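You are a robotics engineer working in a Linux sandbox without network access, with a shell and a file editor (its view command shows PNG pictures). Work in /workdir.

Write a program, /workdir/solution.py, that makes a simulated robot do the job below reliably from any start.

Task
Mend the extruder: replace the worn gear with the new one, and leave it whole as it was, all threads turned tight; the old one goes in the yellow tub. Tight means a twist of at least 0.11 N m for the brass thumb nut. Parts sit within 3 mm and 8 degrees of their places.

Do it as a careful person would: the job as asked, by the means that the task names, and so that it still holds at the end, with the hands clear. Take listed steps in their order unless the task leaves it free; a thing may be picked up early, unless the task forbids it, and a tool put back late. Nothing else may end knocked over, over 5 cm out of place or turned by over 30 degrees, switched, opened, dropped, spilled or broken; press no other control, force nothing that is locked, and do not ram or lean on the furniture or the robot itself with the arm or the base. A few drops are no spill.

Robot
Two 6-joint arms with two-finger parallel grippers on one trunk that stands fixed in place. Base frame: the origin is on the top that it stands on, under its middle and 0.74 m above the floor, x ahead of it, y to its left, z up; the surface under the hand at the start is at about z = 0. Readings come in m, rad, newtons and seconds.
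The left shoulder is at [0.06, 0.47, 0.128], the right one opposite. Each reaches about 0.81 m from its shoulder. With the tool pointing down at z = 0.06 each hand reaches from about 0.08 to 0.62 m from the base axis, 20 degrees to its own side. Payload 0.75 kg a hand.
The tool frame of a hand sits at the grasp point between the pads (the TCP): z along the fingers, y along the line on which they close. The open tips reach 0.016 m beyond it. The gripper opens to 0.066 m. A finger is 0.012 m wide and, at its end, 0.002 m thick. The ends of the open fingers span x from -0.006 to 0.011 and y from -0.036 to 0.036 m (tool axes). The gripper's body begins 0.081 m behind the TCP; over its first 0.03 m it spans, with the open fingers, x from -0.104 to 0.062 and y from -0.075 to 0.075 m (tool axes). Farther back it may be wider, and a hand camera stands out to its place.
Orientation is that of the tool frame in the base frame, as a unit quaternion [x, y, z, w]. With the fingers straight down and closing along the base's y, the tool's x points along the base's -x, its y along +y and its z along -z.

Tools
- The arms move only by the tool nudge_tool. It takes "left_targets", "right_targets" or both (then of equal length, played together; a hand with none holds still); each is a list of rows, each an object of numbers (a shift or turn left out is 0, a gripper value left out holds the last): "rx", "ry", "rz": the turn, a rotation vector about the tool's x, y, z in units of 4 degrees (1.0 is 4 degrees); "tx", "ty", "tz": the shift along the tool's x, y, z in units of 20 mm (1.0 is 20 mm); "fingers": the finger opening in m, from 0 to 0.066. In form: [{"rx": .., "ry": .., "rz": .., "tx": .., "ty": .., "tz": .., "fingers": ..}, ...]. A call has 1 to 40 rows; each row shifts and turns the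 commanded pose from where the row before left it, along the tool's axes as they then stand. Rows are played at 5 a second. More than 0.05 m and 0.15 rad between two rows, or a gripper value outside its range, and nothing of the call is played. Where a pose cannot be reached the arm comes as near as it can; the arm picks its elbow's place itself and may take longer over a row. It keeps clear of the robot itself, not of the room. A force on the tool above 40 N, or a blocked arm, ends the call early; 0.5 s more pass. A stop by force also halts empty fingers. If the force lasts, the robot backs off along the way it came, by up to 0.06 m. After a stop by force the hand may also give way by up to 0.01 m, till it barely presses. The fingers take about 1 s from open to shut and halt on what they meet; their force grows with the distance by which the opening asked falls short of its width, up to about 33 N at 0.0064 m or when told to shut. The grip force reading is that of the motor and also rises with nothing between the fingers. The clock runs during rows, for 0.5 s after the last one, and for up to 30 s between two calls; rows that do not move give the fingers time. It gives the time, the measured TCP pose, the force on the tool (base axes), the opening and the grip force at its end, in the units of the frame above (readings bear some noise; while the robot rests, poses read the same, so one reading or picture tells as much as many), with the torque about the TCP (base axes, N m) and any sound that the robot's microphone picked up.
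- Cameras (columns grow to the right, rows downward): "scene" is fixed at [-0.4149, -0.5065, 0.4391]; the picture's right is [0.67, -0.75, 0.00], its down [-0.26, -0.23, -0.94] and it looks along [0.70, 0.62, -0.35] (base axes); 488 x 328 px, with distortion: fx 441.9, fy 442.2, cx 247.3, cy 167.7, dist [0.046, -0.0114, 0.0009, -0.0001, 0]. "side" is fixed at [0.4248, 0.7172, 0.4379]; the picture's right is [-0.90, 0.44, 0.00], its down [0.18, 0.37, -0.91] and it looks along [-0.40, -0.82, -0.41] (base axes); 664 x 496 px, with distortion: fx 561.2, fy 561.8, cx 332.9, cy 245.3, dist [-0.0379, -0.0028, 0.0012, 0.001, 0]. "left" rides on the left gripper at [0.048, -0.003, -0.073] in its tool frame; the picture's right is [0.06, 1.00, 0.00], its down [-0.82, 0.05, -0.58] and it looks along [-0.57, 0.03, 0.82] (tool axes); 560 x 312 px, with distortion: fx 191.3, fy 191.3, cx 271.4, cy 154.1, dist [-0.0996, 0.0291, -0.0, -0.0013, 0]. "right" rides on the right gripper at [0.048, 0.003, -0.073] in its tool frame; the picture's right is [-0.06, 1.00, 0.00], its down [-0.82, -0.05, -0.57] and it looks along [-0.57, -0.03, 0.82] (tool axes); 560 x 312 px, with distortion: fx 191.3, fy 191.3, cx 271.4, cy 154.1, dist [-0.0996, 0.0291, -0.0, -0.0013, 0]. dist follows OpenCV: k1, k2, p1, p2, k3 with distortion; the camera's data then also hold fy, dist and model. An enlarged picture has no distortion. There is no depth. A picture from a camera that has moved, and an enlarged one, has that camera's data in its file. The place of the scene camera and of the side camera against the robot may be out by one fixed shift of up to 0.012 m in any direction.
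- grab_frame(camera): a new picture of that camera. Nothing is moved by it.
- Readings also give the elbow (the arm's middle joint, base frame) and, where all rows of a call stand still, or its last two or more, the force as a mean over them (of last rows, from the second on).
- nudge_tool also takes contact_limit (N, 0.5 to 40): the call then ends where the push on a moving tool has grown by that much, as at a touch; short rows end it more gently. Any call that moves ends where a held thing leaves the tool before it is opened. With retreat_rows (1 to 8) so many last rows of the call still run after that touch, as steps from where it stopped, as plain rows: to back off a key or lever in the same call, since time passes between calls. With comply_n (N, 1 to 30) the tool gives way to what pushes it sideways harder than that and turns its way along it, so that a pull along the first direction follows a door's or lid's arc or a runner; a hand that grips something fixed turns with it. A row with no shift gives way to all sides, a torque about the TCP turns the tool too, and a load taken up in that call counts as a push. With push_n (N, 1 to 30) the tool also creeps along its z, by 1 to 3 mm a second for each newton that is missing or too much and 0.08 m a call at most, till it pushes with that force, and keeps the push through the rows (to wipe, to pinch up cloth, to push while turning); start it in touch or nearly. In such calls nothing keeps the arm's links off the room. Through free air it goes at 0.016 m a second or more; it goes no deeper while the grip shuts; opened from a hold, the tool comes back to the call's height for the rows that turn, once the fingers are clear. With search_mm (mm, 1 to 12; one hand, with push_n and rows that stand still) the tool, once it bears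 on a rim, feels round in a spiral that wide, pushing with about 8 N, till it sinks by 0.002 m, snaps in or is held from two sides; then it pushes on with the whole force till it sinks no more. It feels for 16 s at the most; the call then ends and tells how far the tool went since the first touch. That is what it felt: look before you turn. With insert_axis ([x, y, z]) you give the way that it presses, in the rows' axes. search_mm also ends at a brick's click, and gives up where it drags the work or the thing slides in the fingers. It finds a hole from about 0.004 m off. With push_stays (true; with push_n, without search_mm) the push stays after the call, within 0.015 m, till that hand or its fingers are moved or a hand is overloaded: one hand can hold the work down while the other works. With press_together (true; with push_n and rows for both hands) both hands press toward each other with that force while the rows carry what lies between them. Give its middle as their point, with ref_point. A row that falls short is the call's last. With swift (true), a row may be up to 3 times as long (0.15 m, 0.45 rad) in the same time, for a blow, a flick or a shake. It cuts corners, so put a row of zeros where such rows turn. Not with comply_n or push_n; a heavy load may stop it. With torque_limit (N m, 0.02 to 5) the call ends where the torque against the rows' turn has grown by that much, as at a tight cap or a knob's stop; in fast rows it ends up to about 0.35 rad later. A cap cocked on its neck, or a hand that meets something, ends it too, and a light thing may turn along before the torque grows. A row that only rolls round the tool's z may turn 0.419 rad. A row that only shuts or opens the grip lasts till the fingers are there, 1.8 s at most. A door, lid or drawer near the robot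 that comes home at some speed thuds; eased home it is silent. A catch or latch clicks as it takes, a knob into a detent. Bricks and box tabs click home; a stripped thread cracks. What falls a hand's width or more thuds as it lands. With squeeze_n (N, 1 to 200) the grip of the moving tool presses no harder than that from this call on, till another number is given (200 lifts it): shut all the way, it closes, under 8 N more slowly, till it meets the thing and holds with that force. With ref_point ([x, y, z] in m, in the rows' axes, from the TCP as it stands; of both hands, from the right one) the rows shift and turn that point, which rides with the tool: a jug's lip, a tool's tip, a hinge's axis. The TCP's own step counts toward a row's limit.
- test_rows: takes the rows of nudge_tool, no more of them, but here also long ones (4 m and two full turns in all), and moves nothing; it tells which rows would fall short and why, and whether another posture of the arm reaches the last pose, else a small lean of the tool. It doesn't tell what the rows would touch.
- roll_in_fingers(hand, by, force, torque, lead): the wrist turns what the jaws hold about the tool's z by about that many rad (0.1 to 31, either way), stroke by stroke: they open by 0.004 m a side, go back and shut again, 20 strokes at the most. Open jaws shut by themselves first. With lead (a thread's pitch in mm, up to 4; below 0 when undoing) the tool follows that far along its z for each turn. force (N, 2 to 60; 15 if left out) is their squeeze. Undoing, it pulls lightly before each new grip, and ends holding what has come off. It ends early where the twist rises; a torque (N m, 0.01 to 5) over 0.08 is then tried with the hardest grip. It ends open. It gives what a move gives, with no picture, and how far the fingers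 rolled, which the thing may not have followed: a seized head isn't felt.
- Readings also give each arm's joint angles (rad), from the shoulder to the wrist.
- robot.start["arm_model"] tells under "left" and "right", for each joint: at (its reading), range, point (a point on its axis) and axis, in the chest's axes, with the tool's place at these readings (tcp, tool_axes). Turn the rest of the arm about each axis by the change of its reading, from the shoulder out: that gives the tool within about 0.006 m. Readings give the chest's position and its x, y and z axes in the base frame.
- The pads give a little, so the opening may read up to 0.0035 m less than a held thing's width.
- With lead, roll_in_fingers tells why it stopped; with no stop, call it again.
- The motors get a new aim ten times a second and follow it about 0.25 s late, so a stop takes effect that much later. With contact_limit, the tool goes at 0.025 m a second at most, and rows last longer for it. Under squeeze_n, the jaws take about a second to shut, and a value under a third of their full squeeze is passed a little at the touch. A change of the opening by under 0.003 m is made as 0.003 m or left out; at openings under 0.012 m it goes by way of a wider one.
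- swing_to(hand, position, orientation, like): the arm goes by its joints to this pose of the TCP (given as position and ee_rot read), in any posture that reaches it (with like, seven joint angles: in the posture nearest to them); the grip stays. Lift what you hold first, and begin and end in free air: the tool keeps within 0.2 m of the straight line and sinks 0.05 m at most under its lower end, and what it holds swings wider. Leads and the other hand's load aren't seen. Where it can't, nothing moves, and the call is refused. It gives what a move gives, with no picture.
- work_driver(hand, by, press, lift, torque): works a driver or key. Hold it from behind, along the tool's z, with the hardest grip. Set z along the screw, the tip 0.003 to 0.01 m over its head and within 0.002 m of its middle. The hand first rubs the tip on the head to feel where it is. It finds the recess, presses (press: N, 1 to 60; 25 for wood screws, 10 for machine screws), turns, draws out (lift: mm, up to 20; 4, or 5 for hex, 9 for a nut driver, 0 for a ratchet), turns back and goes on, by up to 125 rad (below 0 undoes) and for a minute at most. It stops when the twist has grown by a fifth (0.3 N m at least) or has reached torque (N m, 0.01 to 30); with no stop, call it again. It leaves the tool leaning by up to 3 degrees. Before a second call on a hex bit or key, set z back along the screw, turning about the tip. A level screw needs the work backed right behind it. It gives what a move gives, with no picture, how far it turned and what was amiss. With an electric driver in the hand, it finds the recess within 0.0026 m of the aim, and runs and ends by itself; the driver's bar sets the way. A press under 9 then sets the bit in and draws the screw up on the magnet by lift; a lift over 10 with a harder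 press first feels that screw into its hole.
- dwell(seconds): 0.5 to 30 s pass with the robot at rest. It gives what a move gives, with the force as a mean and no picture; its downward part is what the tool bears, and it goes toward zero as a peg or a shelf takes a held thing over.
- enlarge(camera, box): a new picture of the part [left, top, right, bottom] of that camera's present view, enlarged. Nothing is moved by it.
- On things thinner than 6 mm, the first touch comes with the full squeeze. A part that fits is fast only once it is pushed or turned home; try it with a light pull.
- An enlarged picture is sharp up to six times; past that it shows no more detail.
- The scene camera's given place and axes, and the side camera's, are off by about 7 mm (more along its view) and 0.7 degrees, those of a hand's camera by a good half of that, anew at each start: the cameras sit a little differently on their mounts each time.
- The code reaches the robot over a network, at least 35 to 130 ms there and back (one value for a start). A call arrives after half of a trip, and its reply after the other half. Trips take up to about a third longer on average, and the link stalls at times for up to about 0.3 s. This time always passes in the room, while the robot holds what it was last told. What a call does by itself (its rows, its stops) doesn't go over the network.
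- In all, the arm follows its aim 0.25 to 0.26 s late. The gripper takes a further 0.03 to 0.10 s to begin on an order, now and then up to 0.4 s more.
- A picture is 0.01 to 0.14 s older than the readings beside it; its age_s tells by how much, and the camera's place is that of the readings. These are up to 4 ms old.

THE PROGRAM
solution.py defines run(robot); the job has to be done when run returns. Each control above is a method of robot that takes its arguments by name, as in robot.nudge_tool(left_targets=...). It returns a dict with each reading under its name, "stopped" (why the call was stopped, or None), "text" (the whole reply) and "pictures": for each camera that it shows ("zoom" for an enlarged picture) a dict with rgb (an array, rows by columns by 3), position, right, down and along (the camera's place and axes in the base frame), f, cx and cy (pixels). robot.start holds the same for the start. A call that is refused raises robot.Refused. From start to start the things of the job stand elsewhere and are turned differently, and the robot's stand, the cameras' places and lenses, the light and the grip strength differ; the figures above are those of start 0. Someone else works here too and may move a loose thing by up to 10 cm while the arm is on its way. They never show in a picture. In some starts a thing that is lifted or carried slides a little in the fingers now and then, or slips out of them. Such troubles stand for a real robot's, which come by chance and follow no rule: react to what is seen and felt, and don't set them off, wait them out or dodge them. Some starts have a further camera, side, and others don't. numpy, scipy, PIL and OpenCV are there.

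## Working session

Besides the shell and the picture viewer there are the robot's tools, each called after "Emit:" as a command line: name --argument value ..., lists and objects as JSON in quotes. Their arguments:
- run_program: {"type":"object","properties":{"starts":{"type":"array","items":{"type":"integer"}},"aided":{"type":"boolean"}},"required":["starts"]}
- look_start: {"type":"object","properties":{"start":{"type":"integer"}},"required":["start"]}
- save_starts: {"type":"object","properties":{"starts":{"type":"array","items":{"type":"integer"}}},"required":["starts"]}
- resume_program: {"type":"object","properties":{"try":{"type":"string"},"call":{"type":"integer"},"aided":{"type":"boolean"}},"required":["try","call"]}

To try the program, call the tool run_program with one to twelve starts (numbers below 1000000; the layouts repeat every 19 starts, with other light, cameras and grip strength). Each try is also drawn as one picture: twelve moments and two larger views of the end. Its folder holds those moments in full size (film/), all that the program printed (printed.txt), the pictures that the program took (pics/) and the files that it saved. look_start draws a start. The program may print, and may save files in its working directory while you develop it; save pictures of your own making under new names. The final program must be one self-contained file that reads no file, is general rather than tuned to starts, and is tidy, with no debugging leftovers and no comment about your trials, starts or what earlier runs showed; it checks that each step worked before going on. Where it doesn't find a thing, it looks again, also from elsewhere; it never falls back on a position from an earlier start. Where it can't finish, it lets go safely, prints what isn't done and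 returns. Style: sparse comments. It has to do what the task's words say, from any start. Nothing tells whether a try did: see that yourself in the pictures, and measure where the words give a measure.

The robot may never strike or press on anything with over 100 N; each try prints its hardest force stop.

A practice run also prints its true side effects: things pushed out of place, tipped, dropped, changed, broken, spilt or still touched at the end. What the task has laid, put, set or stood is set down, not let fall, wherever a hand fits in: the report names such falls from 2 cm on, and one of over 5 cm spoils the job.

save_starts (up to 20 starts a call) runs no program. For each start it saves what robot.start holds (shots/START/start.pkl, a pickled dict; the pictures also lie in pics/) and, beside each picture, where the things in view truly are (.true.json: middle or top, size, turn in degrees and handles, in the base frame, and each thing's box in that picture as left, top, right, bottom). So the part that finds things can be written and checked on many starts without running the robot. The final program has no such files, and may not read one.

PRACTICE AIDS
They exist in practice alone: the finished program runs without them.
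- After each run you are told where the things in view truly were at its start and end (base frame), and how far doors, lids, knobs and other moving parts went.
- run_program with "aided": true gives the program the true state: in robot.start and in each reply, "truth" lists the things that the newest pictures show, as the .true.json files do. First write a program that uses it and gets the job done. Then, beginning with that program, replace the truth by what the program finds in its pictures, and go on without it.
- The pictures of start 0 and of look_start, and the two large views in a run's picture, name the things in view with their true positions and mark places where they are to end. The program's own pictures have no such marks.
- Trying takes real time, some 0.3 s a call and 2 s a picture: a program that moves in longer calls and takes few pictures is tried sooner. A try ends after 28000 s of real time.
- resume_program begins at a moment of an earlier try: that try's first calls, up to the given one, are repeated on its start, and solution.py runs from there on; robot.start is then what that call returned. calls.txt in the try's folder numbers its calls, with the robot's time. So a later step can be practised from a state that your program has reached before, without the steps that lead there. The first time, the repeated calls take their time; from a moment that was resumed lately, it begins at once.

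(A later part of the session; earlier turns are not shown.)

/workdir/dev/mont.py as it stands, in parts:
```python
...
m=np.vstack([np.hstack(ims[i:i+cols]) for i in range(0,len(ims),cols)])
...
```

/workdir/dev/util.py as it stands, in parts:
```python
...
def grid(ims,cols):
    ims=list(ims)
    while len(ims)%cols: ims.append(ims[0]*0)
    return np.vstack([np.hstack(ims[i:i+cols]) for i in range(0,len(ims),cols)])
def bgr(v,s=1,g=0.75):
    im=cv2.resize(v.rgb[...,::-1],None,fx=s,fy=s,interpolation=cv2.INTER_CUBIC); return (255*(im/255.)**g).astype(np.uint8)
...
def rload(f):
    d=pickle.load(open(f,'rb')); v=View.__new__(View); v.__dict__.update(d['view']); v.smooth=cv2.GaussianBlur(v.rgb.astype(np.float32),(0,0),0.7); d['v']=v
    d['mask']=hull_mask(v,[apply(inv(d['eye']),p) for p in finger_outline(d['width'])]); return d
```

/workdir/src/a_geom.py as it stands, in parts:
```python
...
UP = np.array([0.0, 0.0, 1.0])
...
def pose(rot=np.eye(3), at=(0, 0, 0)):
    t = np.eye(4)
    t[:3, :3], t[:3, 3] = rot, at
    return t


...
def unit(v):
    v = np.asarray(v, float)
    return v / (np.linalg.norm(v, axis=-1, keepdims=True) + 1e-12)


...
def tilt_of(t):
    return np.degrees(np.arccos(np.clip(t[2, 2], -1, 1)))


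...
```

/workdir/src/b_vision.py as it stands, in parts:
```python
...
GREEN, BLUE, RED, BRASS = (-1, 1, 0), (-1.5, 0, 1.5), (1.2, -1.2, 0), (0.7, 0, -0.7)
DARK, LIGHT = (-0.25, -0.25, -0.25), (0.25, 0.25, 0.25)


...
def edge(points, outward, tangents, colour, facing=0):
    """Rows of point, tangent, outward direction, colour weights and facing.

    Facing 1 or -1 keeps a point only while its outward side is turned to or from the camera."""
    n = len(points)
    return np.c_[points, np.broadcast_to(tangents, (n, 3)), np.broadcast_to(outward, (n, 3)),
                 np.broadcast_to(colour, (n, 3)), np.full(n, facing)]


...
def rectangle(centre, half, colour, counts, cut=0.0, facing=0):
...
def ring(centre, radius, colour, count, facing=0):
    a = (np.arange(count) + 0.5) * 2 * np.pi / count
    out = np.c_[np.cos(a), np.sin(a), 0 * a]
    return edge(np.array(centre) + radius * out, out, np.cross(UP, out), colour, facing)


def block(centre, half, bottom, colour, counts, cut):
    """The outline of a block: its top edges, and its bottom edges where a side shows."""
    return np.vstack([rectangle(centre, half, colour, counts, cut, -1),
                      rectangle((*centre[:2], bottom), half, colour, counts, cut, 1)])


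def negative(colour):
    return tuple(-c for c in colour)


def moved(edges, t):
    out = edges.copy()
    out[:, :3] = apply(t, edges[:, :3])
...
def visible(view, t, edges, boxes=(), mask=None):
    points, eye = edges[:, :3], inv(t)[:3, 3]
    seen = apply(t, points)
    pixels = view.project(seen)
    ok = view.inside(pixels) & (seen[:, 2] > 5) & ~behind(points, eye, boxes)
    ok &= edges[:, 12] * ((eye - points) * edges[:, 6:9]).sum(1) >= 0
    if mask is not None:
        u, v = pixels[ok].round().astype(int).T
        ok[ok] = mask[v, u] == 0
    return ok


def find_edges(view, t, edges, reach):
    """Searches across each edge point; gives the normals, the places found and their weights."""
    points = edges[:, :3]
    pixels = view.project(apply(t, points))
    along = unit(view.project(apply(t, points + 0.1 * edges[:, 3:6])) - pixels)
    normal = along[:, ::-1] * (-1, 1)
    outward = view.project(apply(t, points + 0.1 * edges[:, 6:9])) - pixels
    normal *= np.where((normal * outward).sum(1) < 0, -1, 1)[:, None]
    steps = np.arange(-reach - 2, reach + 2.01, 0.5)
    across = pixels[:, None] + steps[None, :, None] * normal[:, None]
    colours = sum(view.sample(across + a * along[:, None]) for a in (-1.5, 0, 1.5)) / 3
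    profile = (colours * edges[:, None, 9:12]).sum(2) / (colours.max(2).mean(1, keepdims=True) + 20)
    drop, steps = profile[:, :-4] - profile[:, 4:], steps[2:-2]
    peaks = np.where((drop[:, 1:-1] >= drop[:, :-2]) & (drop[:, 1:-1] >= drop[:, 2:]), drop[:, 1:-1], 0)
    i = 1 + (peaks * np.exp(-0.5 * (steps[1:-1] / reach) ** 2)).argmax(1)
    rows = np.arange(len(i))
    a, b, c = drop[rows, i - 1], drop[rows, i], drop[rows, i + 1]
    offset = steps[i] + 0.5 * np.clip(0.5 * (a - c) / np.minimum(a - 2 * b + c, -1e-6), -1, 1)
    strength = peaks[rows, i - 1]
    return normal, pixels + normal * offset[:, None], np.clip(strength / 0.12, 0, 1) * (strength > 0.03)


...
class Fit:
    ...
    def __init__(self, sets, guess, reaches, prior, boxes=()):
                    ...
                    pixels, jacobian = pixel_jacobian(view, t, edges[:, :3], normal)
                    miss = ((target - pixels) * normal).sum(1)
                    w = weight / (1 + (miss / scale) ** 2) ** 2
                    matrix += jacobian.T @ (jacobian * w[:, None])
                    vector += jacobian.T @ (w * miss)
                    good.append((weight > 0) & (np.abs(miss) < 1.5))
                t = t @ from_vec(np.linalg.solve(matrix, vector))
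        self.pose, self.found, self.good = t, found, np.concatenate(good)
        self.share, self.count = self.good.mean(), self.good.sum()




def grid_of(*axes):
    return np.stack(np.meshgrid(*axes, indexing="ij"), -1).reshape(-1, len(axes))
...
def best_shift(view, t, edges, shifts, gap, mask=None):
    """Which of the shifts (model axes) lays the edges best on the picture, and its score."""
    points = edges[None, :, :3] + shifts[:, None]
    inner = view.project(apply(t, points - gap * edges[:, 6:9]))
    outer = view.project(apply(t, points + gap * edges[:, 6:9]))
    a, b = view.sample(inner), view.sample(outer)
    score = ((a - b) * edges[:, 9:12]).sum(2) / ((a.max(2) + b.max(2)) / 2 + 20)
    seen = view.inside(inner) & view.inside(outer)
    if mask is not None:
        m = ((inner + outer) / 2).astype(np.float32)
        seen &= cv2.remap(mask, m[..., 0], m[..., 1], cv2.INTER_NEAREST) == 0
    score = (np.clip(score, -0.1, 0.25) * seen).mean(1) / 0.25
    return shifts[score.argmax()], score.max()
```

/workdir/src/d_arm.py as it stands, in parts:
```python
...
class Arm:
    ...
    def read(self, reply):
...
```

```bash
cd /workdir; cat dev/mk.sh dev/rec.py dev/xb.py dev/x5.py dev/x6.py dev/x4.py dev/util.py dev/mont.py
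```

```text
#!/bin/bash
# mk.sh [-m markfile] files...
cd /workdir; M=""; if [ "$1" = -m ]; then M=$2; shift 2; fi
cat src/*.py dev/rec.py "$@" > solution.py
if [ -n "$M" ]; then python3 -c "
import base64,zlib;print('STATE =',base64.b64encode(zlib.compress(open('$M','rb').read())))" >> solution.py; fi
python3 -c "exec(open('solution.py').read())"


import pickle, time
np.set_printoptions(precision=2, suppress=True, linewidth=200)
def keep(name, arm, view, **extra):
    cv2.imwrite(name + '.jpg', view.rgb[..., ::-1], [1, 95])
    v = View.__new__(View); v.__dict__.update(view.__dict__); d = dict(v.__dict__); d.pop('smooth')
    pickle.dump(dict(view=d, q=arm.q, tool=arm.tool, eye=arm.eye, width=arm.width, side=arm.side, bias=arm.bias, **extra), open(name + '.pkl', 'wb'))
def truth(reply, name, k=0):
    t = [t for t in reply['truth'] if t['name'] == name and 'centre' in t][k]
    return shift(*(1000 * np.array(t['centre']))) @ turn(t['yaw'])
import base64, zlib, io
class Count:
    def __init__(s, robot, n=0): s.__dict__['r'] = robot; s.__dict__['n'] = [n]
    def __getattr__(s, k):
        v = getattr(s.r, k)
        if k in ('start', 'Refused'): return v
        def f(**kw):
            s.n[0] += 1; return v(**kw)
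        return f
class Pk(pickle.Pickler):
    def persistent_id(s, o):
        if isinstance(o, Count): return ('robot',)
        if isinstance(o, type) and globals().get(o.__name__) is o and o.__module__ == __name__: return ('class', o.__name__)
        if isinstance(o, np.ndarray) and o.ndim == 3 and o.size > 1e5: return ('blank', o.shape, o.dtype.str)
    def reducer_override(s, o):
        if not isinstance(o, type) and type(o).__module__ == __name__ and not callable(o): return (object.__new__, (type(o),), o.__dict__)
        return NotImplemented
def mark(name, robot, state):
    with open(f'mark_{name}_{robot.n[0]}.bin', 'wb') as f: Pk(f, 4).dump((robot.n[0], state))
def restore(robot):
    c = Count(robot)
    if 'STATE' not in globals(): return c, None
    u = type('U', (pickle.Unpickler,), {'persistent_load': lambda s, p: c if p[0] == 'robot' else globals()[p[1]] if p[0] == 'class' else np.zeros(p[1], p[2])})
    c.n[0], state = u(io.BytesIO(zlib.decompress(base64.b64decode(STATE)))).load()
    return c, state
I4 = np.eye(4)
def stand_model(level, nuts):
    e = [STAND_EDGES] + [moved(NUT_EDGES, shift(*STUDS[i], 98)) for i in nuts]
    if level == 3: e.append(moved(GUARD_EDGES, shift(z=92)))
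    b = [(I4, (-21, -21, 10), (21, 21, (50, 81.5, 91.5, 97.5)[level])), (I4, (12, -37, 50), (26, 10, 58))]
    b += [(shift(*STUDS[i]), (-10, -10, 101), (10, 10, 110.2)) for i in nuts]
    return joined(*e), b
N = [0]
def see(a, S, level, nuts, name='s', extra=()):
    E, B = stand_model(level, nuts); B = B + list(extra)
    v = a.look(apply(S, joined(grid_of([-70, 70], [-55, 55], [0]), grid_of([-25, 25], [-25, 25], [112]))))
    t = inv(v.pose) @ S
    sh, sc = best_shift(v, t, E[visible(v, t, E, B)], grid_of(spread(18, 1.5), spread(18, 1.5), spread(4.5, 4.5)), 1.5, v.mask)
    f = Fit([(v, E, v.mask)], t @ shift(*sh), (10, 7, 5, 3, 3), (10, 10, 10, 3, 3, 3), B)
    S2 = v.pose @ f.pose
    keep(f'{N[0]:03d}{name}', a, v, fit=f.pose, share=f.share, level=level, nuts=nuts); N[0] += 1
    if f.share > 0.6: return a.level(S2)
    print('bad fit', f.share); return S
def shot(a, name, S, pts):
    v = a.look(pts); keep(f'{N[0]:03d}{name}', a, v, fit=inv(v.pose) @ S); N[0] += 1
def say(a, tag, S=I4):
    r = a.reply; print(tag, 't', r['time'], 'at', (inv(S) @ a.tool)[:3, 3], 'yaw %.0f' % yaw_of(inv(S) @ a.tool @ FLIP), 'w %.1f' % a.width, 'F', a.force, r['stopped'])
def text(r):
    print('   |', ' / '.join(l for l in r['text'].split('\n') if not l.startswith(('left_', 'right_', 'time', 'chest', 'truth')))[:700])
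def tr(robot, a, S0):
    d = {}
    for n in robot.grab_frame(camera=a.side)['truth']:
        if n['name'] in ('brass thumb nut', 'extruder motor'):
            p = np.round((inv(S0) @ shift(*1000 * np.array(n['centre'])))[:3, 3]).astype(int).tolist()
            if p[0] > -8 or n['name'][0] == 'e': d[n['name'][0]] = (*p, int(n['yaw']))
    return d
def run(robot):
    robot, st = restore(robot)
    S = truth(robot.start, 'extruder motor'); S[2, 3] = 0; S0 = S.copy()
    a, b = [Arm(robot, s) for s in ('left', 'right')][::1 if S[1, 3] > 0 else -1]; sg = 1 if a.side == 'left' else -1
    a.calibrate()
    b.swing_joints(b.joints_for(downward((200, -380 * sg, 250), 45 * sg)))
    H = 0 if sg == 1 else 180
    G = lambda x, y, z, back=0, h=H: S @ shift(x, y, z) @ turn(h) @ shift(-back) @ FLIP
    a.swing_joints(a.joints_for(G(0, 0, 200, 90)))
    S = see(a, S, 3, [0, 1]); a.move(G(0, 0, 150, 20)); S = see(a, S, 3, [0, 1])
    cube = lambda h, z0, z1: grid_of([-h, h], [-h, h], [z0, z1])
    def setdown(name, xy, zt, half, height, op):
        T = downward((*xy, 150), -90 * sg); a.move(T); shot(a, name + '_hand', a.tool @ FLIP @ shift(0, 0, -zt), apply(a.tool, cube(half + 6, zt - height, zt)))
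        T[2, 3] = zt + 10; a.move(T); T[2, 3] = zt - 3; a.move(T, step=3, free=False); say(a, 'set ' + name)
        P = a.tool @ FLIP @ shift(0, 0, -zt); a.fingers(op); box = apply(P, cube(half + 6, 0, height)); shot(a, name + '_t', P, box)
        for dz, back in ((20, 0), (45, 20), (80, 60)):
            a.move(shift(z=dz) @ P @ shift(-back, 0, zt) @ FLIP); shot(a, name + '_t', P, box)
        T = a.tool.copy(); T[2, 3] = 150; a.move(T)
    def tour(name, level, nuts):
        nonlocal S
        for back, z, h in ((60, 150, H), (30, 135, H + 90), (30, 135, H - 90), (10, 135, H)):
            a.move(G(0, 0, z, back, h)); S = see(a, S, level, nuts); shot(a, name, S, apply(S, cube(26, 50 if level == 0 else 70, 106)))
    spots = {4: [(90, -150), (135, -155), (110, -220), (110, -290), (240, -350), (320, -350)], 7: [(110, 150), (100, 190), (100, 260), (200, 345), (330, 330), (340, 260)]}[4 if sg < 0 else 7]
    nuts = [0, 1]
    for i in (0, 1):
        x, y = STUDS[i]; EX = [(shift(x, y), (-10, -10, 98), (10, 10, 119))]
        a.fingers(38)
        a.move(G(x, y, 145)); r0 = 165 - np.degrees(a.q[5]) * a.roll_sign
        a.send(a.rest_rows() + a.roll_rows(r0)); h = H - r0
        S = see(a, S, 3, nuts); a.move(G(x, y, 128, 0, h)); S = see(a, S, 3, nuts); nuts.remove(i)
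        for k in range(7):
            if k:
                a.send(a.rest_rows() + [{'fingers': 0.038}] + a.roll_rows(330)); S = see(a, S, 3, nuts, extra=EX)
            a.settle(G(x, y, 119.5 + 0.45 * k, 0, h), 0.8, 5)
            a.fingers(0); a.send(a.roll_rows(-330))
        z1 = a.tool[2, 3]; a.move(shift(z=3) @ a.tool, step=2, free=False); print('pull %.1f' % (a.tool[2, 3] - z1), tr(robot, a, S0))
        a.move(shift(z=22) @ a.tool, step=6); a.send(a.rest_rows() + a.roll_rows(165))
        setdown('nut', spots[i], 20, 10, 13, 38)
    mark('nonuts', robot, (a, b, S, S0, H))
    for level, name, z0, z1, tip in ((3, 'guard', 92, 98, 93.5), (2, 'fan', 82, 92, 85), (1, 'sink', 70, 82, 73)):
        a.fingers(60); tour(name + '_on', level, [])
        a.settle(G(0, 0, 126, -3), 0.8, 5); S = see(a, S, level, []); a.move(G(0, 0, tip + 16, -3), step=5); S = see(a, S, level, []); say(a, 'at ' + name, S)
        a.fingers(0); say(a, 'grip', S); shot(a, name + '_grip', S, apply(S, cube(26, z0, 106)))
        zt = (inv(S) @ a.tool)[2, 3] - z0
        a.move(shift(z=114 - z0) @ a.tool, step=3, free=False); say(a, 'lifted', S); print(tr(robot, a, S0))
        shot(a, name + '_up', S, apply(S, cube(28, 90, 126))); S = see(a, S, level - 1, [], extra=[(inv(S) @ a.tool @ FLIP, (-24, -22, -zt), (19, 22, z1 - z0 - zt))])
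        T = a.tool.copy(); T[2, 3] = 160; a.move(T)
        setdown(name, spots[5 - level], zt, 24, z1 - z0, 60)
    a.fingers(30); tour('gear_on', 0, [])
    mark('open', robot, (a, b, S, S0, H))
    a.settle(G(0, 0, 95, -2), 0.8, 5); S = see(a, S, 0, []); shot(a, 'gear_near', S, apply(S, cube(20, 50, 72)))
    pickle.dump((LOG, {k: v for k, v in robot.start.items() if k != 'pictures'}), open('log.pkl', 'wb'))
def run(robot):
    robot, (a, b, S, S0, H) = restore(robot); N[0] = 100
    a.read(robot.start)
    G = lambda x, y, z, back=0, h=H: S @ shift(x, y, z) @ turn(h) @ shift(-back) @ FLIP
    cube = lambda h, z0, z1: grid_of([-h, h], [-h, h], [z0, z1])
    def setdown(name, xy, zt, half, height, op):
        T = downward((*xy, 150), -90); a.move(T); shot(a, name + '_hand', a.tool @ FLIP @ shift(0, 0, -zt), apply(a.tool, cube(half + 6, zt - height, zt)))
        T[2, 3] = zt + 10; a.move(T); T[2, 3] = zt - 3; a.move(T, step=3, free=False); say(a, 'set ' + name)
        P = a.tool @ FLIP @ shift(0, 0, -zt); a.fingers(op); box = apply(P, cube(half + 6, 0, height)); shot(a, name + '_t', P, box)
        for dz, back in ((20, 0), (45, 20), (80, 60)):
            a.move(shift(z=dz) @ P @ shift(-back, 0, zt) @ FLIP); shot(a, name + '_t', P, box)
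        T = a.tool.copy(); T[2, 3] = 150; a.move(T)
    S = see(a, S, 0, [])
    a.fingers(24); a.move(G(0, 0, 135, -3, 30)); a.move(G(0, 0, 100, -3, 30)); a.settle(G(0, 0, 90, -3, 30), 0.8, 5)
    shot(a, 'g', S, apply(S, cube(28, 50, 72))); a.move(G(0, 0, 76, -3, 30), step=4); say(a, 'at', S); shot(a, 'g', S, apply(S, cube(28, 50, 72)))
    a.fingers(0); say(a, 'grip', S); shot(a, 'g', S, apply(S, cube(14, 50, 72)))
    a.move(shift(z=20) @ a.tool, step=3, free=False); say(a, 'up', S); shot(a, 'g', S, apply(S, cube(22, 50, 90)))
    a.move(shift(z=45) @ a.tool, step=8); a.move(G(0, 0, 150))
    setdown('worn', (330, 250), 24, 6, 16, 26)
    a.fingers(60)
    for back, z, h in ((60, 150, 0), (10, 135, 0), (10, 135, 30), (30, 135, 90), (30, 135, 0), (30, 135, -90), (30, 135, 0)):
        a.move(G(0, 0, z, back, h)); S1 = see(a, S, 0, []); shot(a, 'bare', S1, apply(S1, cube(26, 50, 106)))
    D = shift(231, 233, 4)
    for back, z in ((80, 150), (30, 90), (5, 50)):
        a.move(D @ turn(-90) @ shift(-back, 0, z) @ FLIP); shot(a, 'dish', D, apply(D, cube(75, 0, 16))); shot(a, 'new', D, apply(D, cube(16, 0, 16)))
def run(robot):
    robot, st = restore(robot)
    S = truth(robot.start, 'extruder motor'); S[2, 3] = 0; S0 = S.copy()
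    a, b = [Arm(robot, s) for s in ('left', 'right')][::1 if S[1, 3] > 0 else -1]; sg = 1 if a.side == 'left' else -1
    a.calibrate()
    b.swing_joints(b.joints_for(downward((200, -380 * sg, 250), 45 * sg)))
    H = 0 if sg == 1 else 180
    G = lambda x, y, z, back=0, h=H: S @ shift(x, y, z) @ turn(h) @ shift(-back) @ FLIP
    a.swing_joints(a.joints_for(G(0, 0, 200, 90)))
    S = see(a, S, 3, [0, 1]); a.move(G(0, 0, 150, 20)); S = see(a, S, 3, [0, 1])
    x, y = STUDS[0]; EX = [(shift(x, y), (-10, -10, 98), (10, 10, 119))]
    a.fingers(38)
    a.move(G(x, y, 140)); r0 = 150 - np.degrees(a.q[5]) * a.roll_sign
    a.send(a.rest_rows() + a.roll_rows(r0)); h = H - r0
    S = see(a, S, 3, [0, 1]); a.settle(G(x, y, 132, 0, h), 0.7, 8); S = see(a, S, 3, [0, 1])
    z = 119.5
    for k in range(6):
        a.move(G(x, y, z, 0, h), step=4); p = (inv(S) @ a.tool)[:3, 3]
        a.fingers(0); a.send(a.roll_rows(-300))
        print('stroke', k, p, (inv(S) @ a.tool)[:3, 3], tr(robot, a, S0))
        a.send(a.rest_rows() + [{'fingers': 0.038}] + a.roll_rows(300))
        S = see(a, S, 3, [1], extra=EX); z += 0.5
    a.move(G(x, y, z, 0, h), step=4); a.fingers(0)
    for k in range(10):
        a.send(a.roll_rows(-60)); z1 = a.tool[2, 3]
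        a.move(shift(z=2) @ a.tool, step=2, free=False); z2 = a.tool[2, 3]; a.send(a.rest_rows())
        print(1860 + 60 * k, 'pull %.1f' % (z2 - z1), tr(robot, a, S0))
        if z2 - z1 > 1.5: break
        if k == 4:
            a.send(a.rest_rows() + [{'fingers': 0.038}] + a.roll_rows(300)); S = see(a, S, 3, [1], extra=EX); a.move(G(x, y, z, 0, h), step=4); a.fingers(0)
    mark('free', robot, (a, S, S0, H))
    a.fingers(38); print('released', tr(robot, a, S0)); shot(a, 'n', S, apply(S, grid_of([x - 22, x + 22], [y - 22, y + 22], [98, 125])))
    robot.dwell(seconds=3); print('released', tr(robot, a, S0))
    a.move(shift(z=12) @ a.tool); r0 = -150 - np.degrees(a.q[5]) * a.roll_sign; a.send(a.rest_rows() + a.roll_rows(r0)); h = yaw_of(inv(S) @ a.tool @ FLIP)
    S = see(a, S, 3, [1], extra=EX); shot(a, 'n', S, apply(S, grid_of([x - 22, x + 22], [y - 22, y + 22], [98, 125])))
    z = 122.5
    for k in range(6):
        a.move(G(x, y, z, 0, h), step=4); p = (inv(S) @ a.tool)[:3, 3]
        a.fingers(0); a.send(a.roll_rows(300))
        print('on', k, p, (inv(S) @ a.tool)[:3, 3], 'T %.2f' % a.twist, tr(robot, a, S0))
        a.send(a.rest_rows() + [{'fingers': 0.038}] + a.roll_rows(-300))
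        S = see(a, S, 3, [1], extra=EX); z -= 0.5
    mark('six', robot, (a, S, S0, H, h))
    for k in range(2):
        a.move(G(x, y, z, 0, h), step=4); a.fingers(0)
        for j in range(20):
            a.send(a.roll_rows(15)); print('T %.2f lag %.0f' % (a.twist, 1000 * (a.command - a.q)[5] * a.roll_sign), tr(robot, a, S0), a.reply.get('sound', ''), 'crack' in a.reply['text'])
        a.send(a.rest_rows() + [{'fingers': 0.038}] + a.roll_rows(-300)); S = see(a, S, 3, [1], extra=EX)
import pickle,glob,os,sys
for _f in sorted(glob.glob('/workdir/src/*.py')):
    if os.path.basename(_f)[0] in os.environ.get('PARTS','abcdefghijklmnopqrstuvw'): exec(compile(open(_f).read(),_f,'exec'))
np.set_printoptions(precision=2,suppress=True,linewidth=200)
def load(f):
    p=pickle.load(open(f,'rb')); v=View(p); v.extra=p.get('extra'); return v
def grid(ims,cols):
    ims=list(ims)
    while len(ims)%cols: ims.append(ims[0]*0)
    return np.vstack([np.hstack(ims[i:i+cols]) for i in range(0,len(ims),cols)])
def bgr(v,s=1,g=0.75):
    im=cv2.resize(v.rgb[...,::-1],None,fx=s,fy=s,interpolation=cv2.INTER_CUBIC); return (255*(im/255.)**g).astype(np.uint8)
def dots(im,us,s,col,r=18):
    for u in us: cv2.circle(im,tuple(((u+.5)*s*16-8).astype(int)),r,col,-1,cv2.LINE_AA,4)
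    return im
def draw(v,t,E,s=1.5,boxes=(),mask=None,im=None,txt=None):
    im=bgr(v,s) if im is None else im
    E=E[visible(v,t,E,boxes,mask)]
    if len(E):
        n,tg,w=find_edges(v,t,E,3); u=v.project(apply(t,E[:,:3])); g=(w>0)&(np.abs(((tg-u)*n).sum(1))<1.5)
        dots(im,u[g],s,(255,255,0)); dots(im,u[~g],s,(0,0,255))
    if txt: cv2.putText(im,txt,(4,14),0,0.5,(0,255,255))
    return im
def ortho(v,T,z,half,res=0.1,c=(0,0),st=None):
    n=int(round(2*half/res)); x=-half+np.arange(n)*res; X,Y=np.meshgrid(x+c[0],-x+c[1]); m=v.project(apply(T,np.stack([X,Y,X*0+z],-1))).astype(np.float32)
    im=cv2.remap(v.rgb[...,::-1],m[...,0],m[...,1],cv2.INTER_CUBIC); im=(255*(im/255.)**0.65).astype(np.uint8)
    st=st or (5 if half>12 else 2)
    for g in range(-100,101,st):
        for ax in (0,1):
            i=int(round((g-c[0]+half)/res)) if ax==0 else int(round((half-g+c[1])/res))
            if 0<=i<len(x):
                sl=(slice(None,None,4),i) if ax==0 else (i,slice(None,None,4)); im[sl]=(255,255,0)
                cv2.putText(im,str(g),(i+1,10) if ax==0 else (0,i-2),0,0.35,(0,255,255))
    return im
def bundle(groups,Ts,model,par,free,boxes=(),rngs=(8,6,4,3,3),prior=None,T0=None,quiet=False,pprior=0.3):
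    """groups[i]: list of (view,arg,mask) sharing pose Ts[i]; model(par,arg)->edges"""
    par=dict(par); nv=len(groups); nf=len(free); T0=list(Ts) if T0 is None else T0; Ts=list(Ts)
    for rng in rngs:
        M=[]
        for i,g in enumerate(groups):
            for v,arg,mask in g:
                E=model(par,arg); ok=visible(v,Ts[i],E,boxes(arg) if callable(boxes) else boxes,mask)
                if ok.any(): M.append((i,v,arg,ok,*find_edges(v,Ts[i],E[ok],rng)))
        for it in range(4):
            H=np.eye(6*nv+nf)*1e-6; b=np.zeros(6*nv+nf); sc=max(rng/1.5*0.75**it,0.6); st=[]; cache={}
            for i,v,arg,ok,n,tg,w in M:
                key=repr(arg)
                if key not in cache: cache[key]=[model(par,arg)]+[model({**par,k:par[k]+1e-3},arg) for k in free]
                Es=cache[key]; u,Jm=pixel_jacobian(v,Ts[i],Es[0][ok,:3],n); r=((tg-u)*n).sum(1)
                Jm=np.c_[tuple([Jm]+[((v.project(apply(Ts[i],e[ok,:3]))-u)*n).sum(1)/1e-3 for e in Es[1:]])]
                ww=w/(1+(r/sc)**2)**2; ix=np.r_[6*i+np.arange(6),6*nv+np.arange(nf)].astype(int)
                H[np.ix_(ix,ix)]+=Jm.T@(Jm*ww[:,None]); b[ix]+=Jm.T@(ww*r)
                good=(w>0)&(np.abs(r)<1.5); st.append((good.mean(),np.sqrt(np.mean(r[good]**2)) if good.any() else 9))
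            if prior is not None:
                K=1/np.r_[prior[:3],np.radians(prior[3:])]**2
                for i in range(nv):
                    ix=6*i+np.arange(6); H[ix,ix]+=K; b[ix]-=K*to_vec(inv(T0[i])@Ts[i])
            ix=6*nv+np.arange(nf); H[ix,ix]+=pprior
            d=np.linalg.solve(H,b); Ts=[T@from_vec(d[6*i:6*i+6]) for i,T in enumerate(Ts)]
            for j,k in enumerate(free): par[k]+=d[6*nv+j]
    if not quiet:
        sd=np.sqrt(np.diag(np.linalg.inv(H))[6*nv:])*0.4
        print(', '.join('%s=%.2f(%.2f)'%(k,par[k],s) for k,s in zip(free,sd))); st=np.array(st); print('share mean %.2f min %.2f rms %.2f'%(st[:,0].mean(),st[:,0].min(),st[:,1].mean()))
    return Ts,par
def rload(f):
    d=pickle.load(open(f,'rb')); v=View.__new__(View); v.__dict__.update(d['view']); v.smooth=cv2.GaussianBlur(v.rgb.astype(np.float32),(0,0),0.7); d['v']=v
    d['mask']=hull_mask(v,[apply(inv(d['eye']),p) for p in finger_outline(d['width'])]); return d
import sys,cv2,numpy as np,os
out=sys.argv[1]; cols=int(sys.argv[2]); fs=sys.argv[3:]
ims=[]
for f in fs:
    im=cv2.imread(f)
    if im is None: continue
    if ims and im.shape!=ims[0].shape: im=cv2.resize(im,(ims[0].shape[1],ims[0].shape[0]))
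    g=float(os.environ.get('G',1))
    if g!=1: im=(255*(im/255.)**(1/g)).astype(np.uint8)
    cv2.putText(im,os.path.basename(f)[:-4],(4,14),0,0.5,(0,255,255),1); ims.append(im)
while len(ims)%cols: ims.append(ims[0]*0)
m=np.vstack([np.hstack(ims[i:i+cols]) for i in range(0,len(ims),cols)])
s=float(os.environ.get('S',1))
if s!=1: m=cv2.resize(m,None,fx=s,fy=s,interpolation=cv2.INTER_AREA if s<1 else cv2.INTER_CUBIC)
cv2.imwrite(out,m)
```

```bash
cd /workdir; ls runs/015_start7/*.jpg | xargs -n1 basename | tr '\n' ' '; echo; ls runs/016_start7/*.jpg | xargs -n1 basename| tr '\n' ' '; cat shots/7/*.true.json 2>/dev/null | head -c 3000; ls shots/7 shots/7/pics
```

```text
000s.jpg 001s.jpg 002s.jpg 003s.jpg 004s.jpg 005s.jpg 006s.jpg 007s.jpg 008s.jpg 009s.jpg 010nut_hand.jpg 011nut_t.jpg 012nut_t.jpg 013nut_t.jpg 014nut_t.jpg 015s.jpg 016s.jpg 017s.jpg 018s.jpg 019s.jpg 020s.jpg 021s.jpg 022s.jpg 023nut_hand.jpg 024nut_t.jpg 025nut_t.jpg 026nut_t.jpg 027nut_t.jpg 028s.jpg 029guard_on.jpg 030s.jpg 031guard_on.jpg 032s.jpg 033guard_on.jpg 034s.jpg 035guard_on.jpg 036s.jpg 037s.jpg 038guard_grip.jpg 039guard_up.jpg 040s.jpg 041guard_hand.jpg 042guard_t.jpg 043guard_t.jpg 044guard_t.jpg 045guard_t.jpg 046s.jpg 047fan_on.jpg 048s.jpg 049fan_on.jpg 050s.jpg 051fan_on.jpg 052s.jpg 053fan_on.jpg 054s.jpg 055s.jpg 056fan_grip.jpg 057fan_up.jpg 058s.jpg 059fan_hand.jpg 060fan_t.jpg 061fan_t.jpg 062fan_t.jpg 063fan_t.jpg 064s.jpg 065sink_on.jpg 066s.jpg 067sink_on.jpg 068s.jpg 069sink_on.jpg 070s.jpg 071sink_on.jpg 072s.jpg 073s.jpg 074sink_grip.jpg 075sink_up.jpg 076s.jpg 077sink_hand.jpg 078sink_t.jpg 079sink_t.jpg 080sink_t.jpg 081sink_t.jpg 082s.jpg 083gear_on.jpg 084s.jpg 085gear_on.jpg 086s.jpg 087gear_on.jpg 088s.jpg 089gear_on.jpg 090s.jpg 091gear_near.jpg 
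100s.jpg 101g.jpg 102g.jpg 103g.jpg 104g.jpg 105worn_hand.jpg 106worn_t.jpg 107worn_t.jpg 108worn_t.jpg 109worn_t.jpg 110s.jpg 111bare.jpg 112s.jpg 113bare.jpg 114s.jpg 115bare.jpg 116s.jpg 117bare.jpg 118s.jpg 119bare.jpg 120s.jpg 121bare.jpg 122s.jpg 123bare.jpg 124dish.jpg 125new.jpg 126dish.jpg 127new.jpg 128dish.jpg 129new.jpg shots/7:
pics
start.pkl

shots/7/pics:
000_left.json
000_left.png
000_left.true.json
000_right.json
000_right.png
000_right.true.json
000_scene.json
000_scene.png
000_scene.true.json
000_side.json
000_side.png
000_side.true.json
```

```bash
cd /workdir; G=1.3 S=0.75 python3 dev/mont.py pics/m.png 3 runs/016_start7/*bare.jpg runs/016_start7/*g.jpg; python3 -c "
import cv2; print(cv2.imread('pics/m.png').shape)"
```

```text
(936, 1260, 3)
```

View /workdir/pics/m.png

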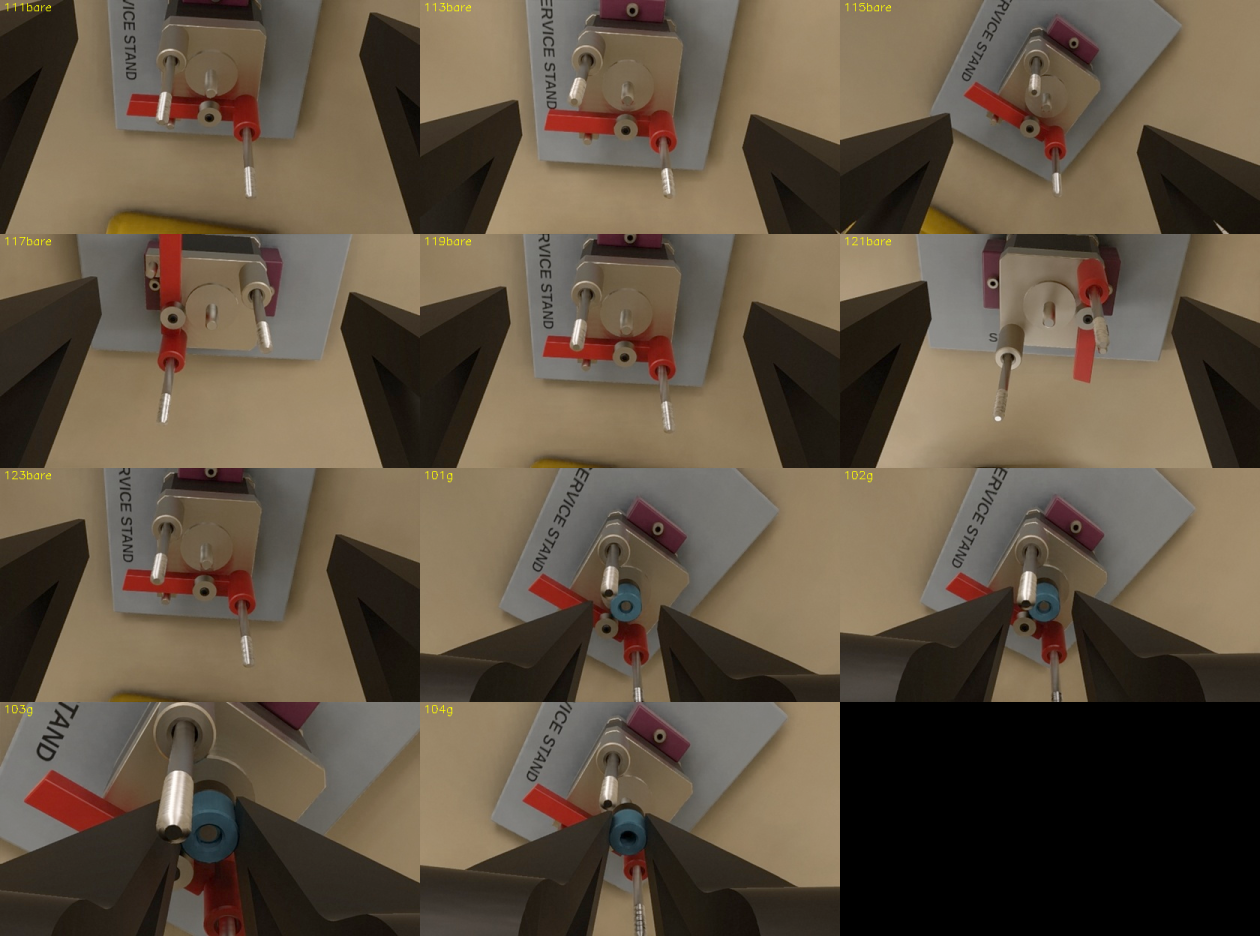

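```bash
cd /workdir; R=runs/015_start7; G=1.3 S=0.75 python3 dev/mont.py pics/m.png 4 $R/010nut_hand.jpg $R/011nut_t.jpg $R/012nut_t.jpg $R/014nut_t.jpg $R/039guard_up.jpg $R/041guard_hand.jpg $R/043guard_t.jpg $R/045guard_t.jpg $R/057fan_up.jpg $R/059fan_hand.jpg $R/061fan_t.jpg $R/063fan_t.jpg $R/075sink_up.jpg $R/077sink_hand.jpg $R/079sink_t.jpg $R/081sink_t.jpg $R/047fan_on.jpg $R/053fan_on.jpg $R/065sink_on.jpg $R/071sink_on.jpg
```

```text
(no output)
```

View /workdir/pics/m.png

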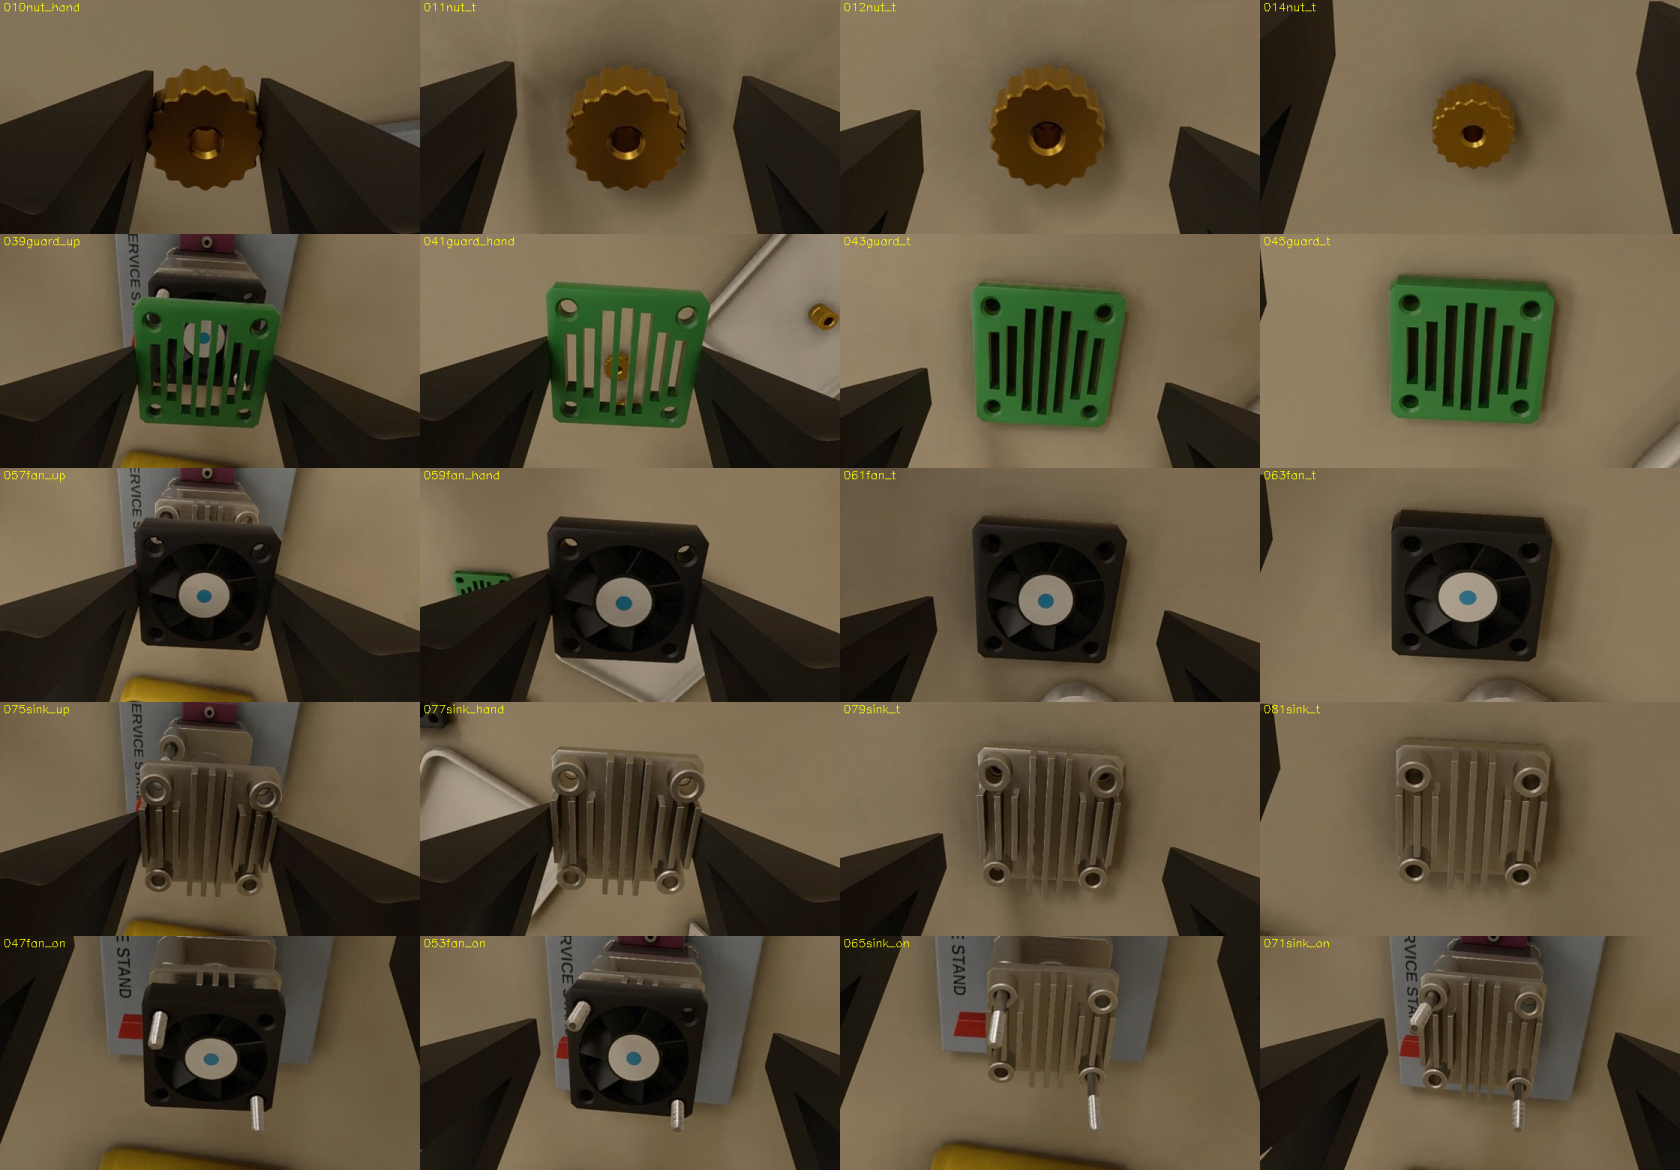

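```bash
cd /workdir; python3 - <<'E'
import re
s=open('src/b_vision.py').read()
s=s.replace('''DARK, LIGHT = (-0.25, -0.25, -0.25), (0.25, 0.25, 0.25)
''','''DARK, LIGHT, EITHER = (-0.25, -0.25, -0.25), (0.25, 0.25, 0.25), (0, 0, 0)
NEAR, FAR, GRAZING = 1, -1, 2
''')
s=s.replace('''    Facing 1 or -1 keeps a point only while its outward side is turned to or from the camera."""''','''    With a facing, a point counts only while its outward side is turned that way to the camera."""''')
s=s.replace('''def block(centre, half, bottom, colour, counts, cut):
    """The outline of a block: its top edges, and its bottom edges where a side shows."""
    return np.vstack([rectangle(centre, half, colour, counts, cut, -1),
                      rectangle((*centre[:2], bottom), half, colour, counts, cut, 1)])
''','''def block(centre, half, bottom, colour, counts, cut):
    """The outline of a block: its top edges, and its bottom edges where a side shows."""
    return np.vstack([rectangle(centre, half, colour, counts, cut, FAR),
                      rectangle((*centre[:2], bottom), half, colour, counts, cut, NEAR)])


def pillar(centre, radius, heights, colour):
    """The two sides of an upright cylinder's outline."""
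    edges = np.vstack([ring((*centre, z), radius, colour, 16, GRAZING) for z in heights])
    edges[:, 3:6] = UP
    return edges
''')
s=s.replace('''    ok &= edges[:, 12] * ((eye - points) * edges[:, 6:9]).sum(1) >= 0
''','''    turned = (unit((eye - points)[:, :2]) * edges[:, 6:8]).sum(1)
    ok &= np.where(edges[:, 12] == GRAZING, np.abs(turned) < 0.195, edges[:, 12] * turned >= 0)
''')
s=s.replace('''def find_edges(view, t, edges, reach):''','''def contrast(inner, outer, weights):
    step = inner - outer
    return np.where(weights.any(-1), (step * weights).sum(-1), 0.25 * np.abs(step).sum(-1))


def find_edges(view, t, edges, reach):''')
s=s.replace('''    profile = (colours * edges[:, None, 9:12]).sum(2) / (colours.max(2).mean(1, keepdims=True) + 20)
    drop, steps = profile[:, :-4] - profile[:, 4:], steps[2:-2]
''','''    colours /= colours.max(2).mean(1)[:, None, None] + 20
    drop, steps = contrast(colours[:, :-4], colours[:, 4:], edges[:, None, 9:12]), steps[2:-2]
''')
s=s.replace('''    score = ((a - b) * edges[:, 9:12]).sum(2) / ((a.max(2) + b.max(2)) / 2 + 20)''','''    score = contrast(a, b, edges[:, 9:12]) / ((a.max(2) + b.max(2)) / 2 + 20)''')
s=s.replace("self.good.sum()\n\n\n\n\n","self.good.sum()\n\n\n")
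open('src/b_vision.py','w').write(s)
E
cat > /tmp/t.py <<'E'
exec(open('/workdir/dev/util.py').read())
R='runs/016_start7/'
ims=[]
for n in ('113bare','117bare','121bare'):
    d=rload(R+n+'.pkl'); print(d['v'].f, d['v'].rgb.shape, tilt_of(d['v'].pose@d['fit']))
    ims.append(bgr(d['v'],1.5))
ims.append(bgr(rload('runs/015_start7/091gear_near.pkl')['v'],1.5))
ims.append(bgr(rload(R+'129new.pkl')['v'],1.5))
ims.append(bgr(rload(R+'105worn_hand.pkl')['v'],1.5))
cv2.imwrite('pics/m.png',grid(ims,2))
E
python3 /tmp/t.py
```

```text
519.7 (312, 560, 3) 0.28884301957382547
564.1 (312, 560, 3) 1.0137574700995833
566.6 (312, 560, 3) 2.259412341768785
```

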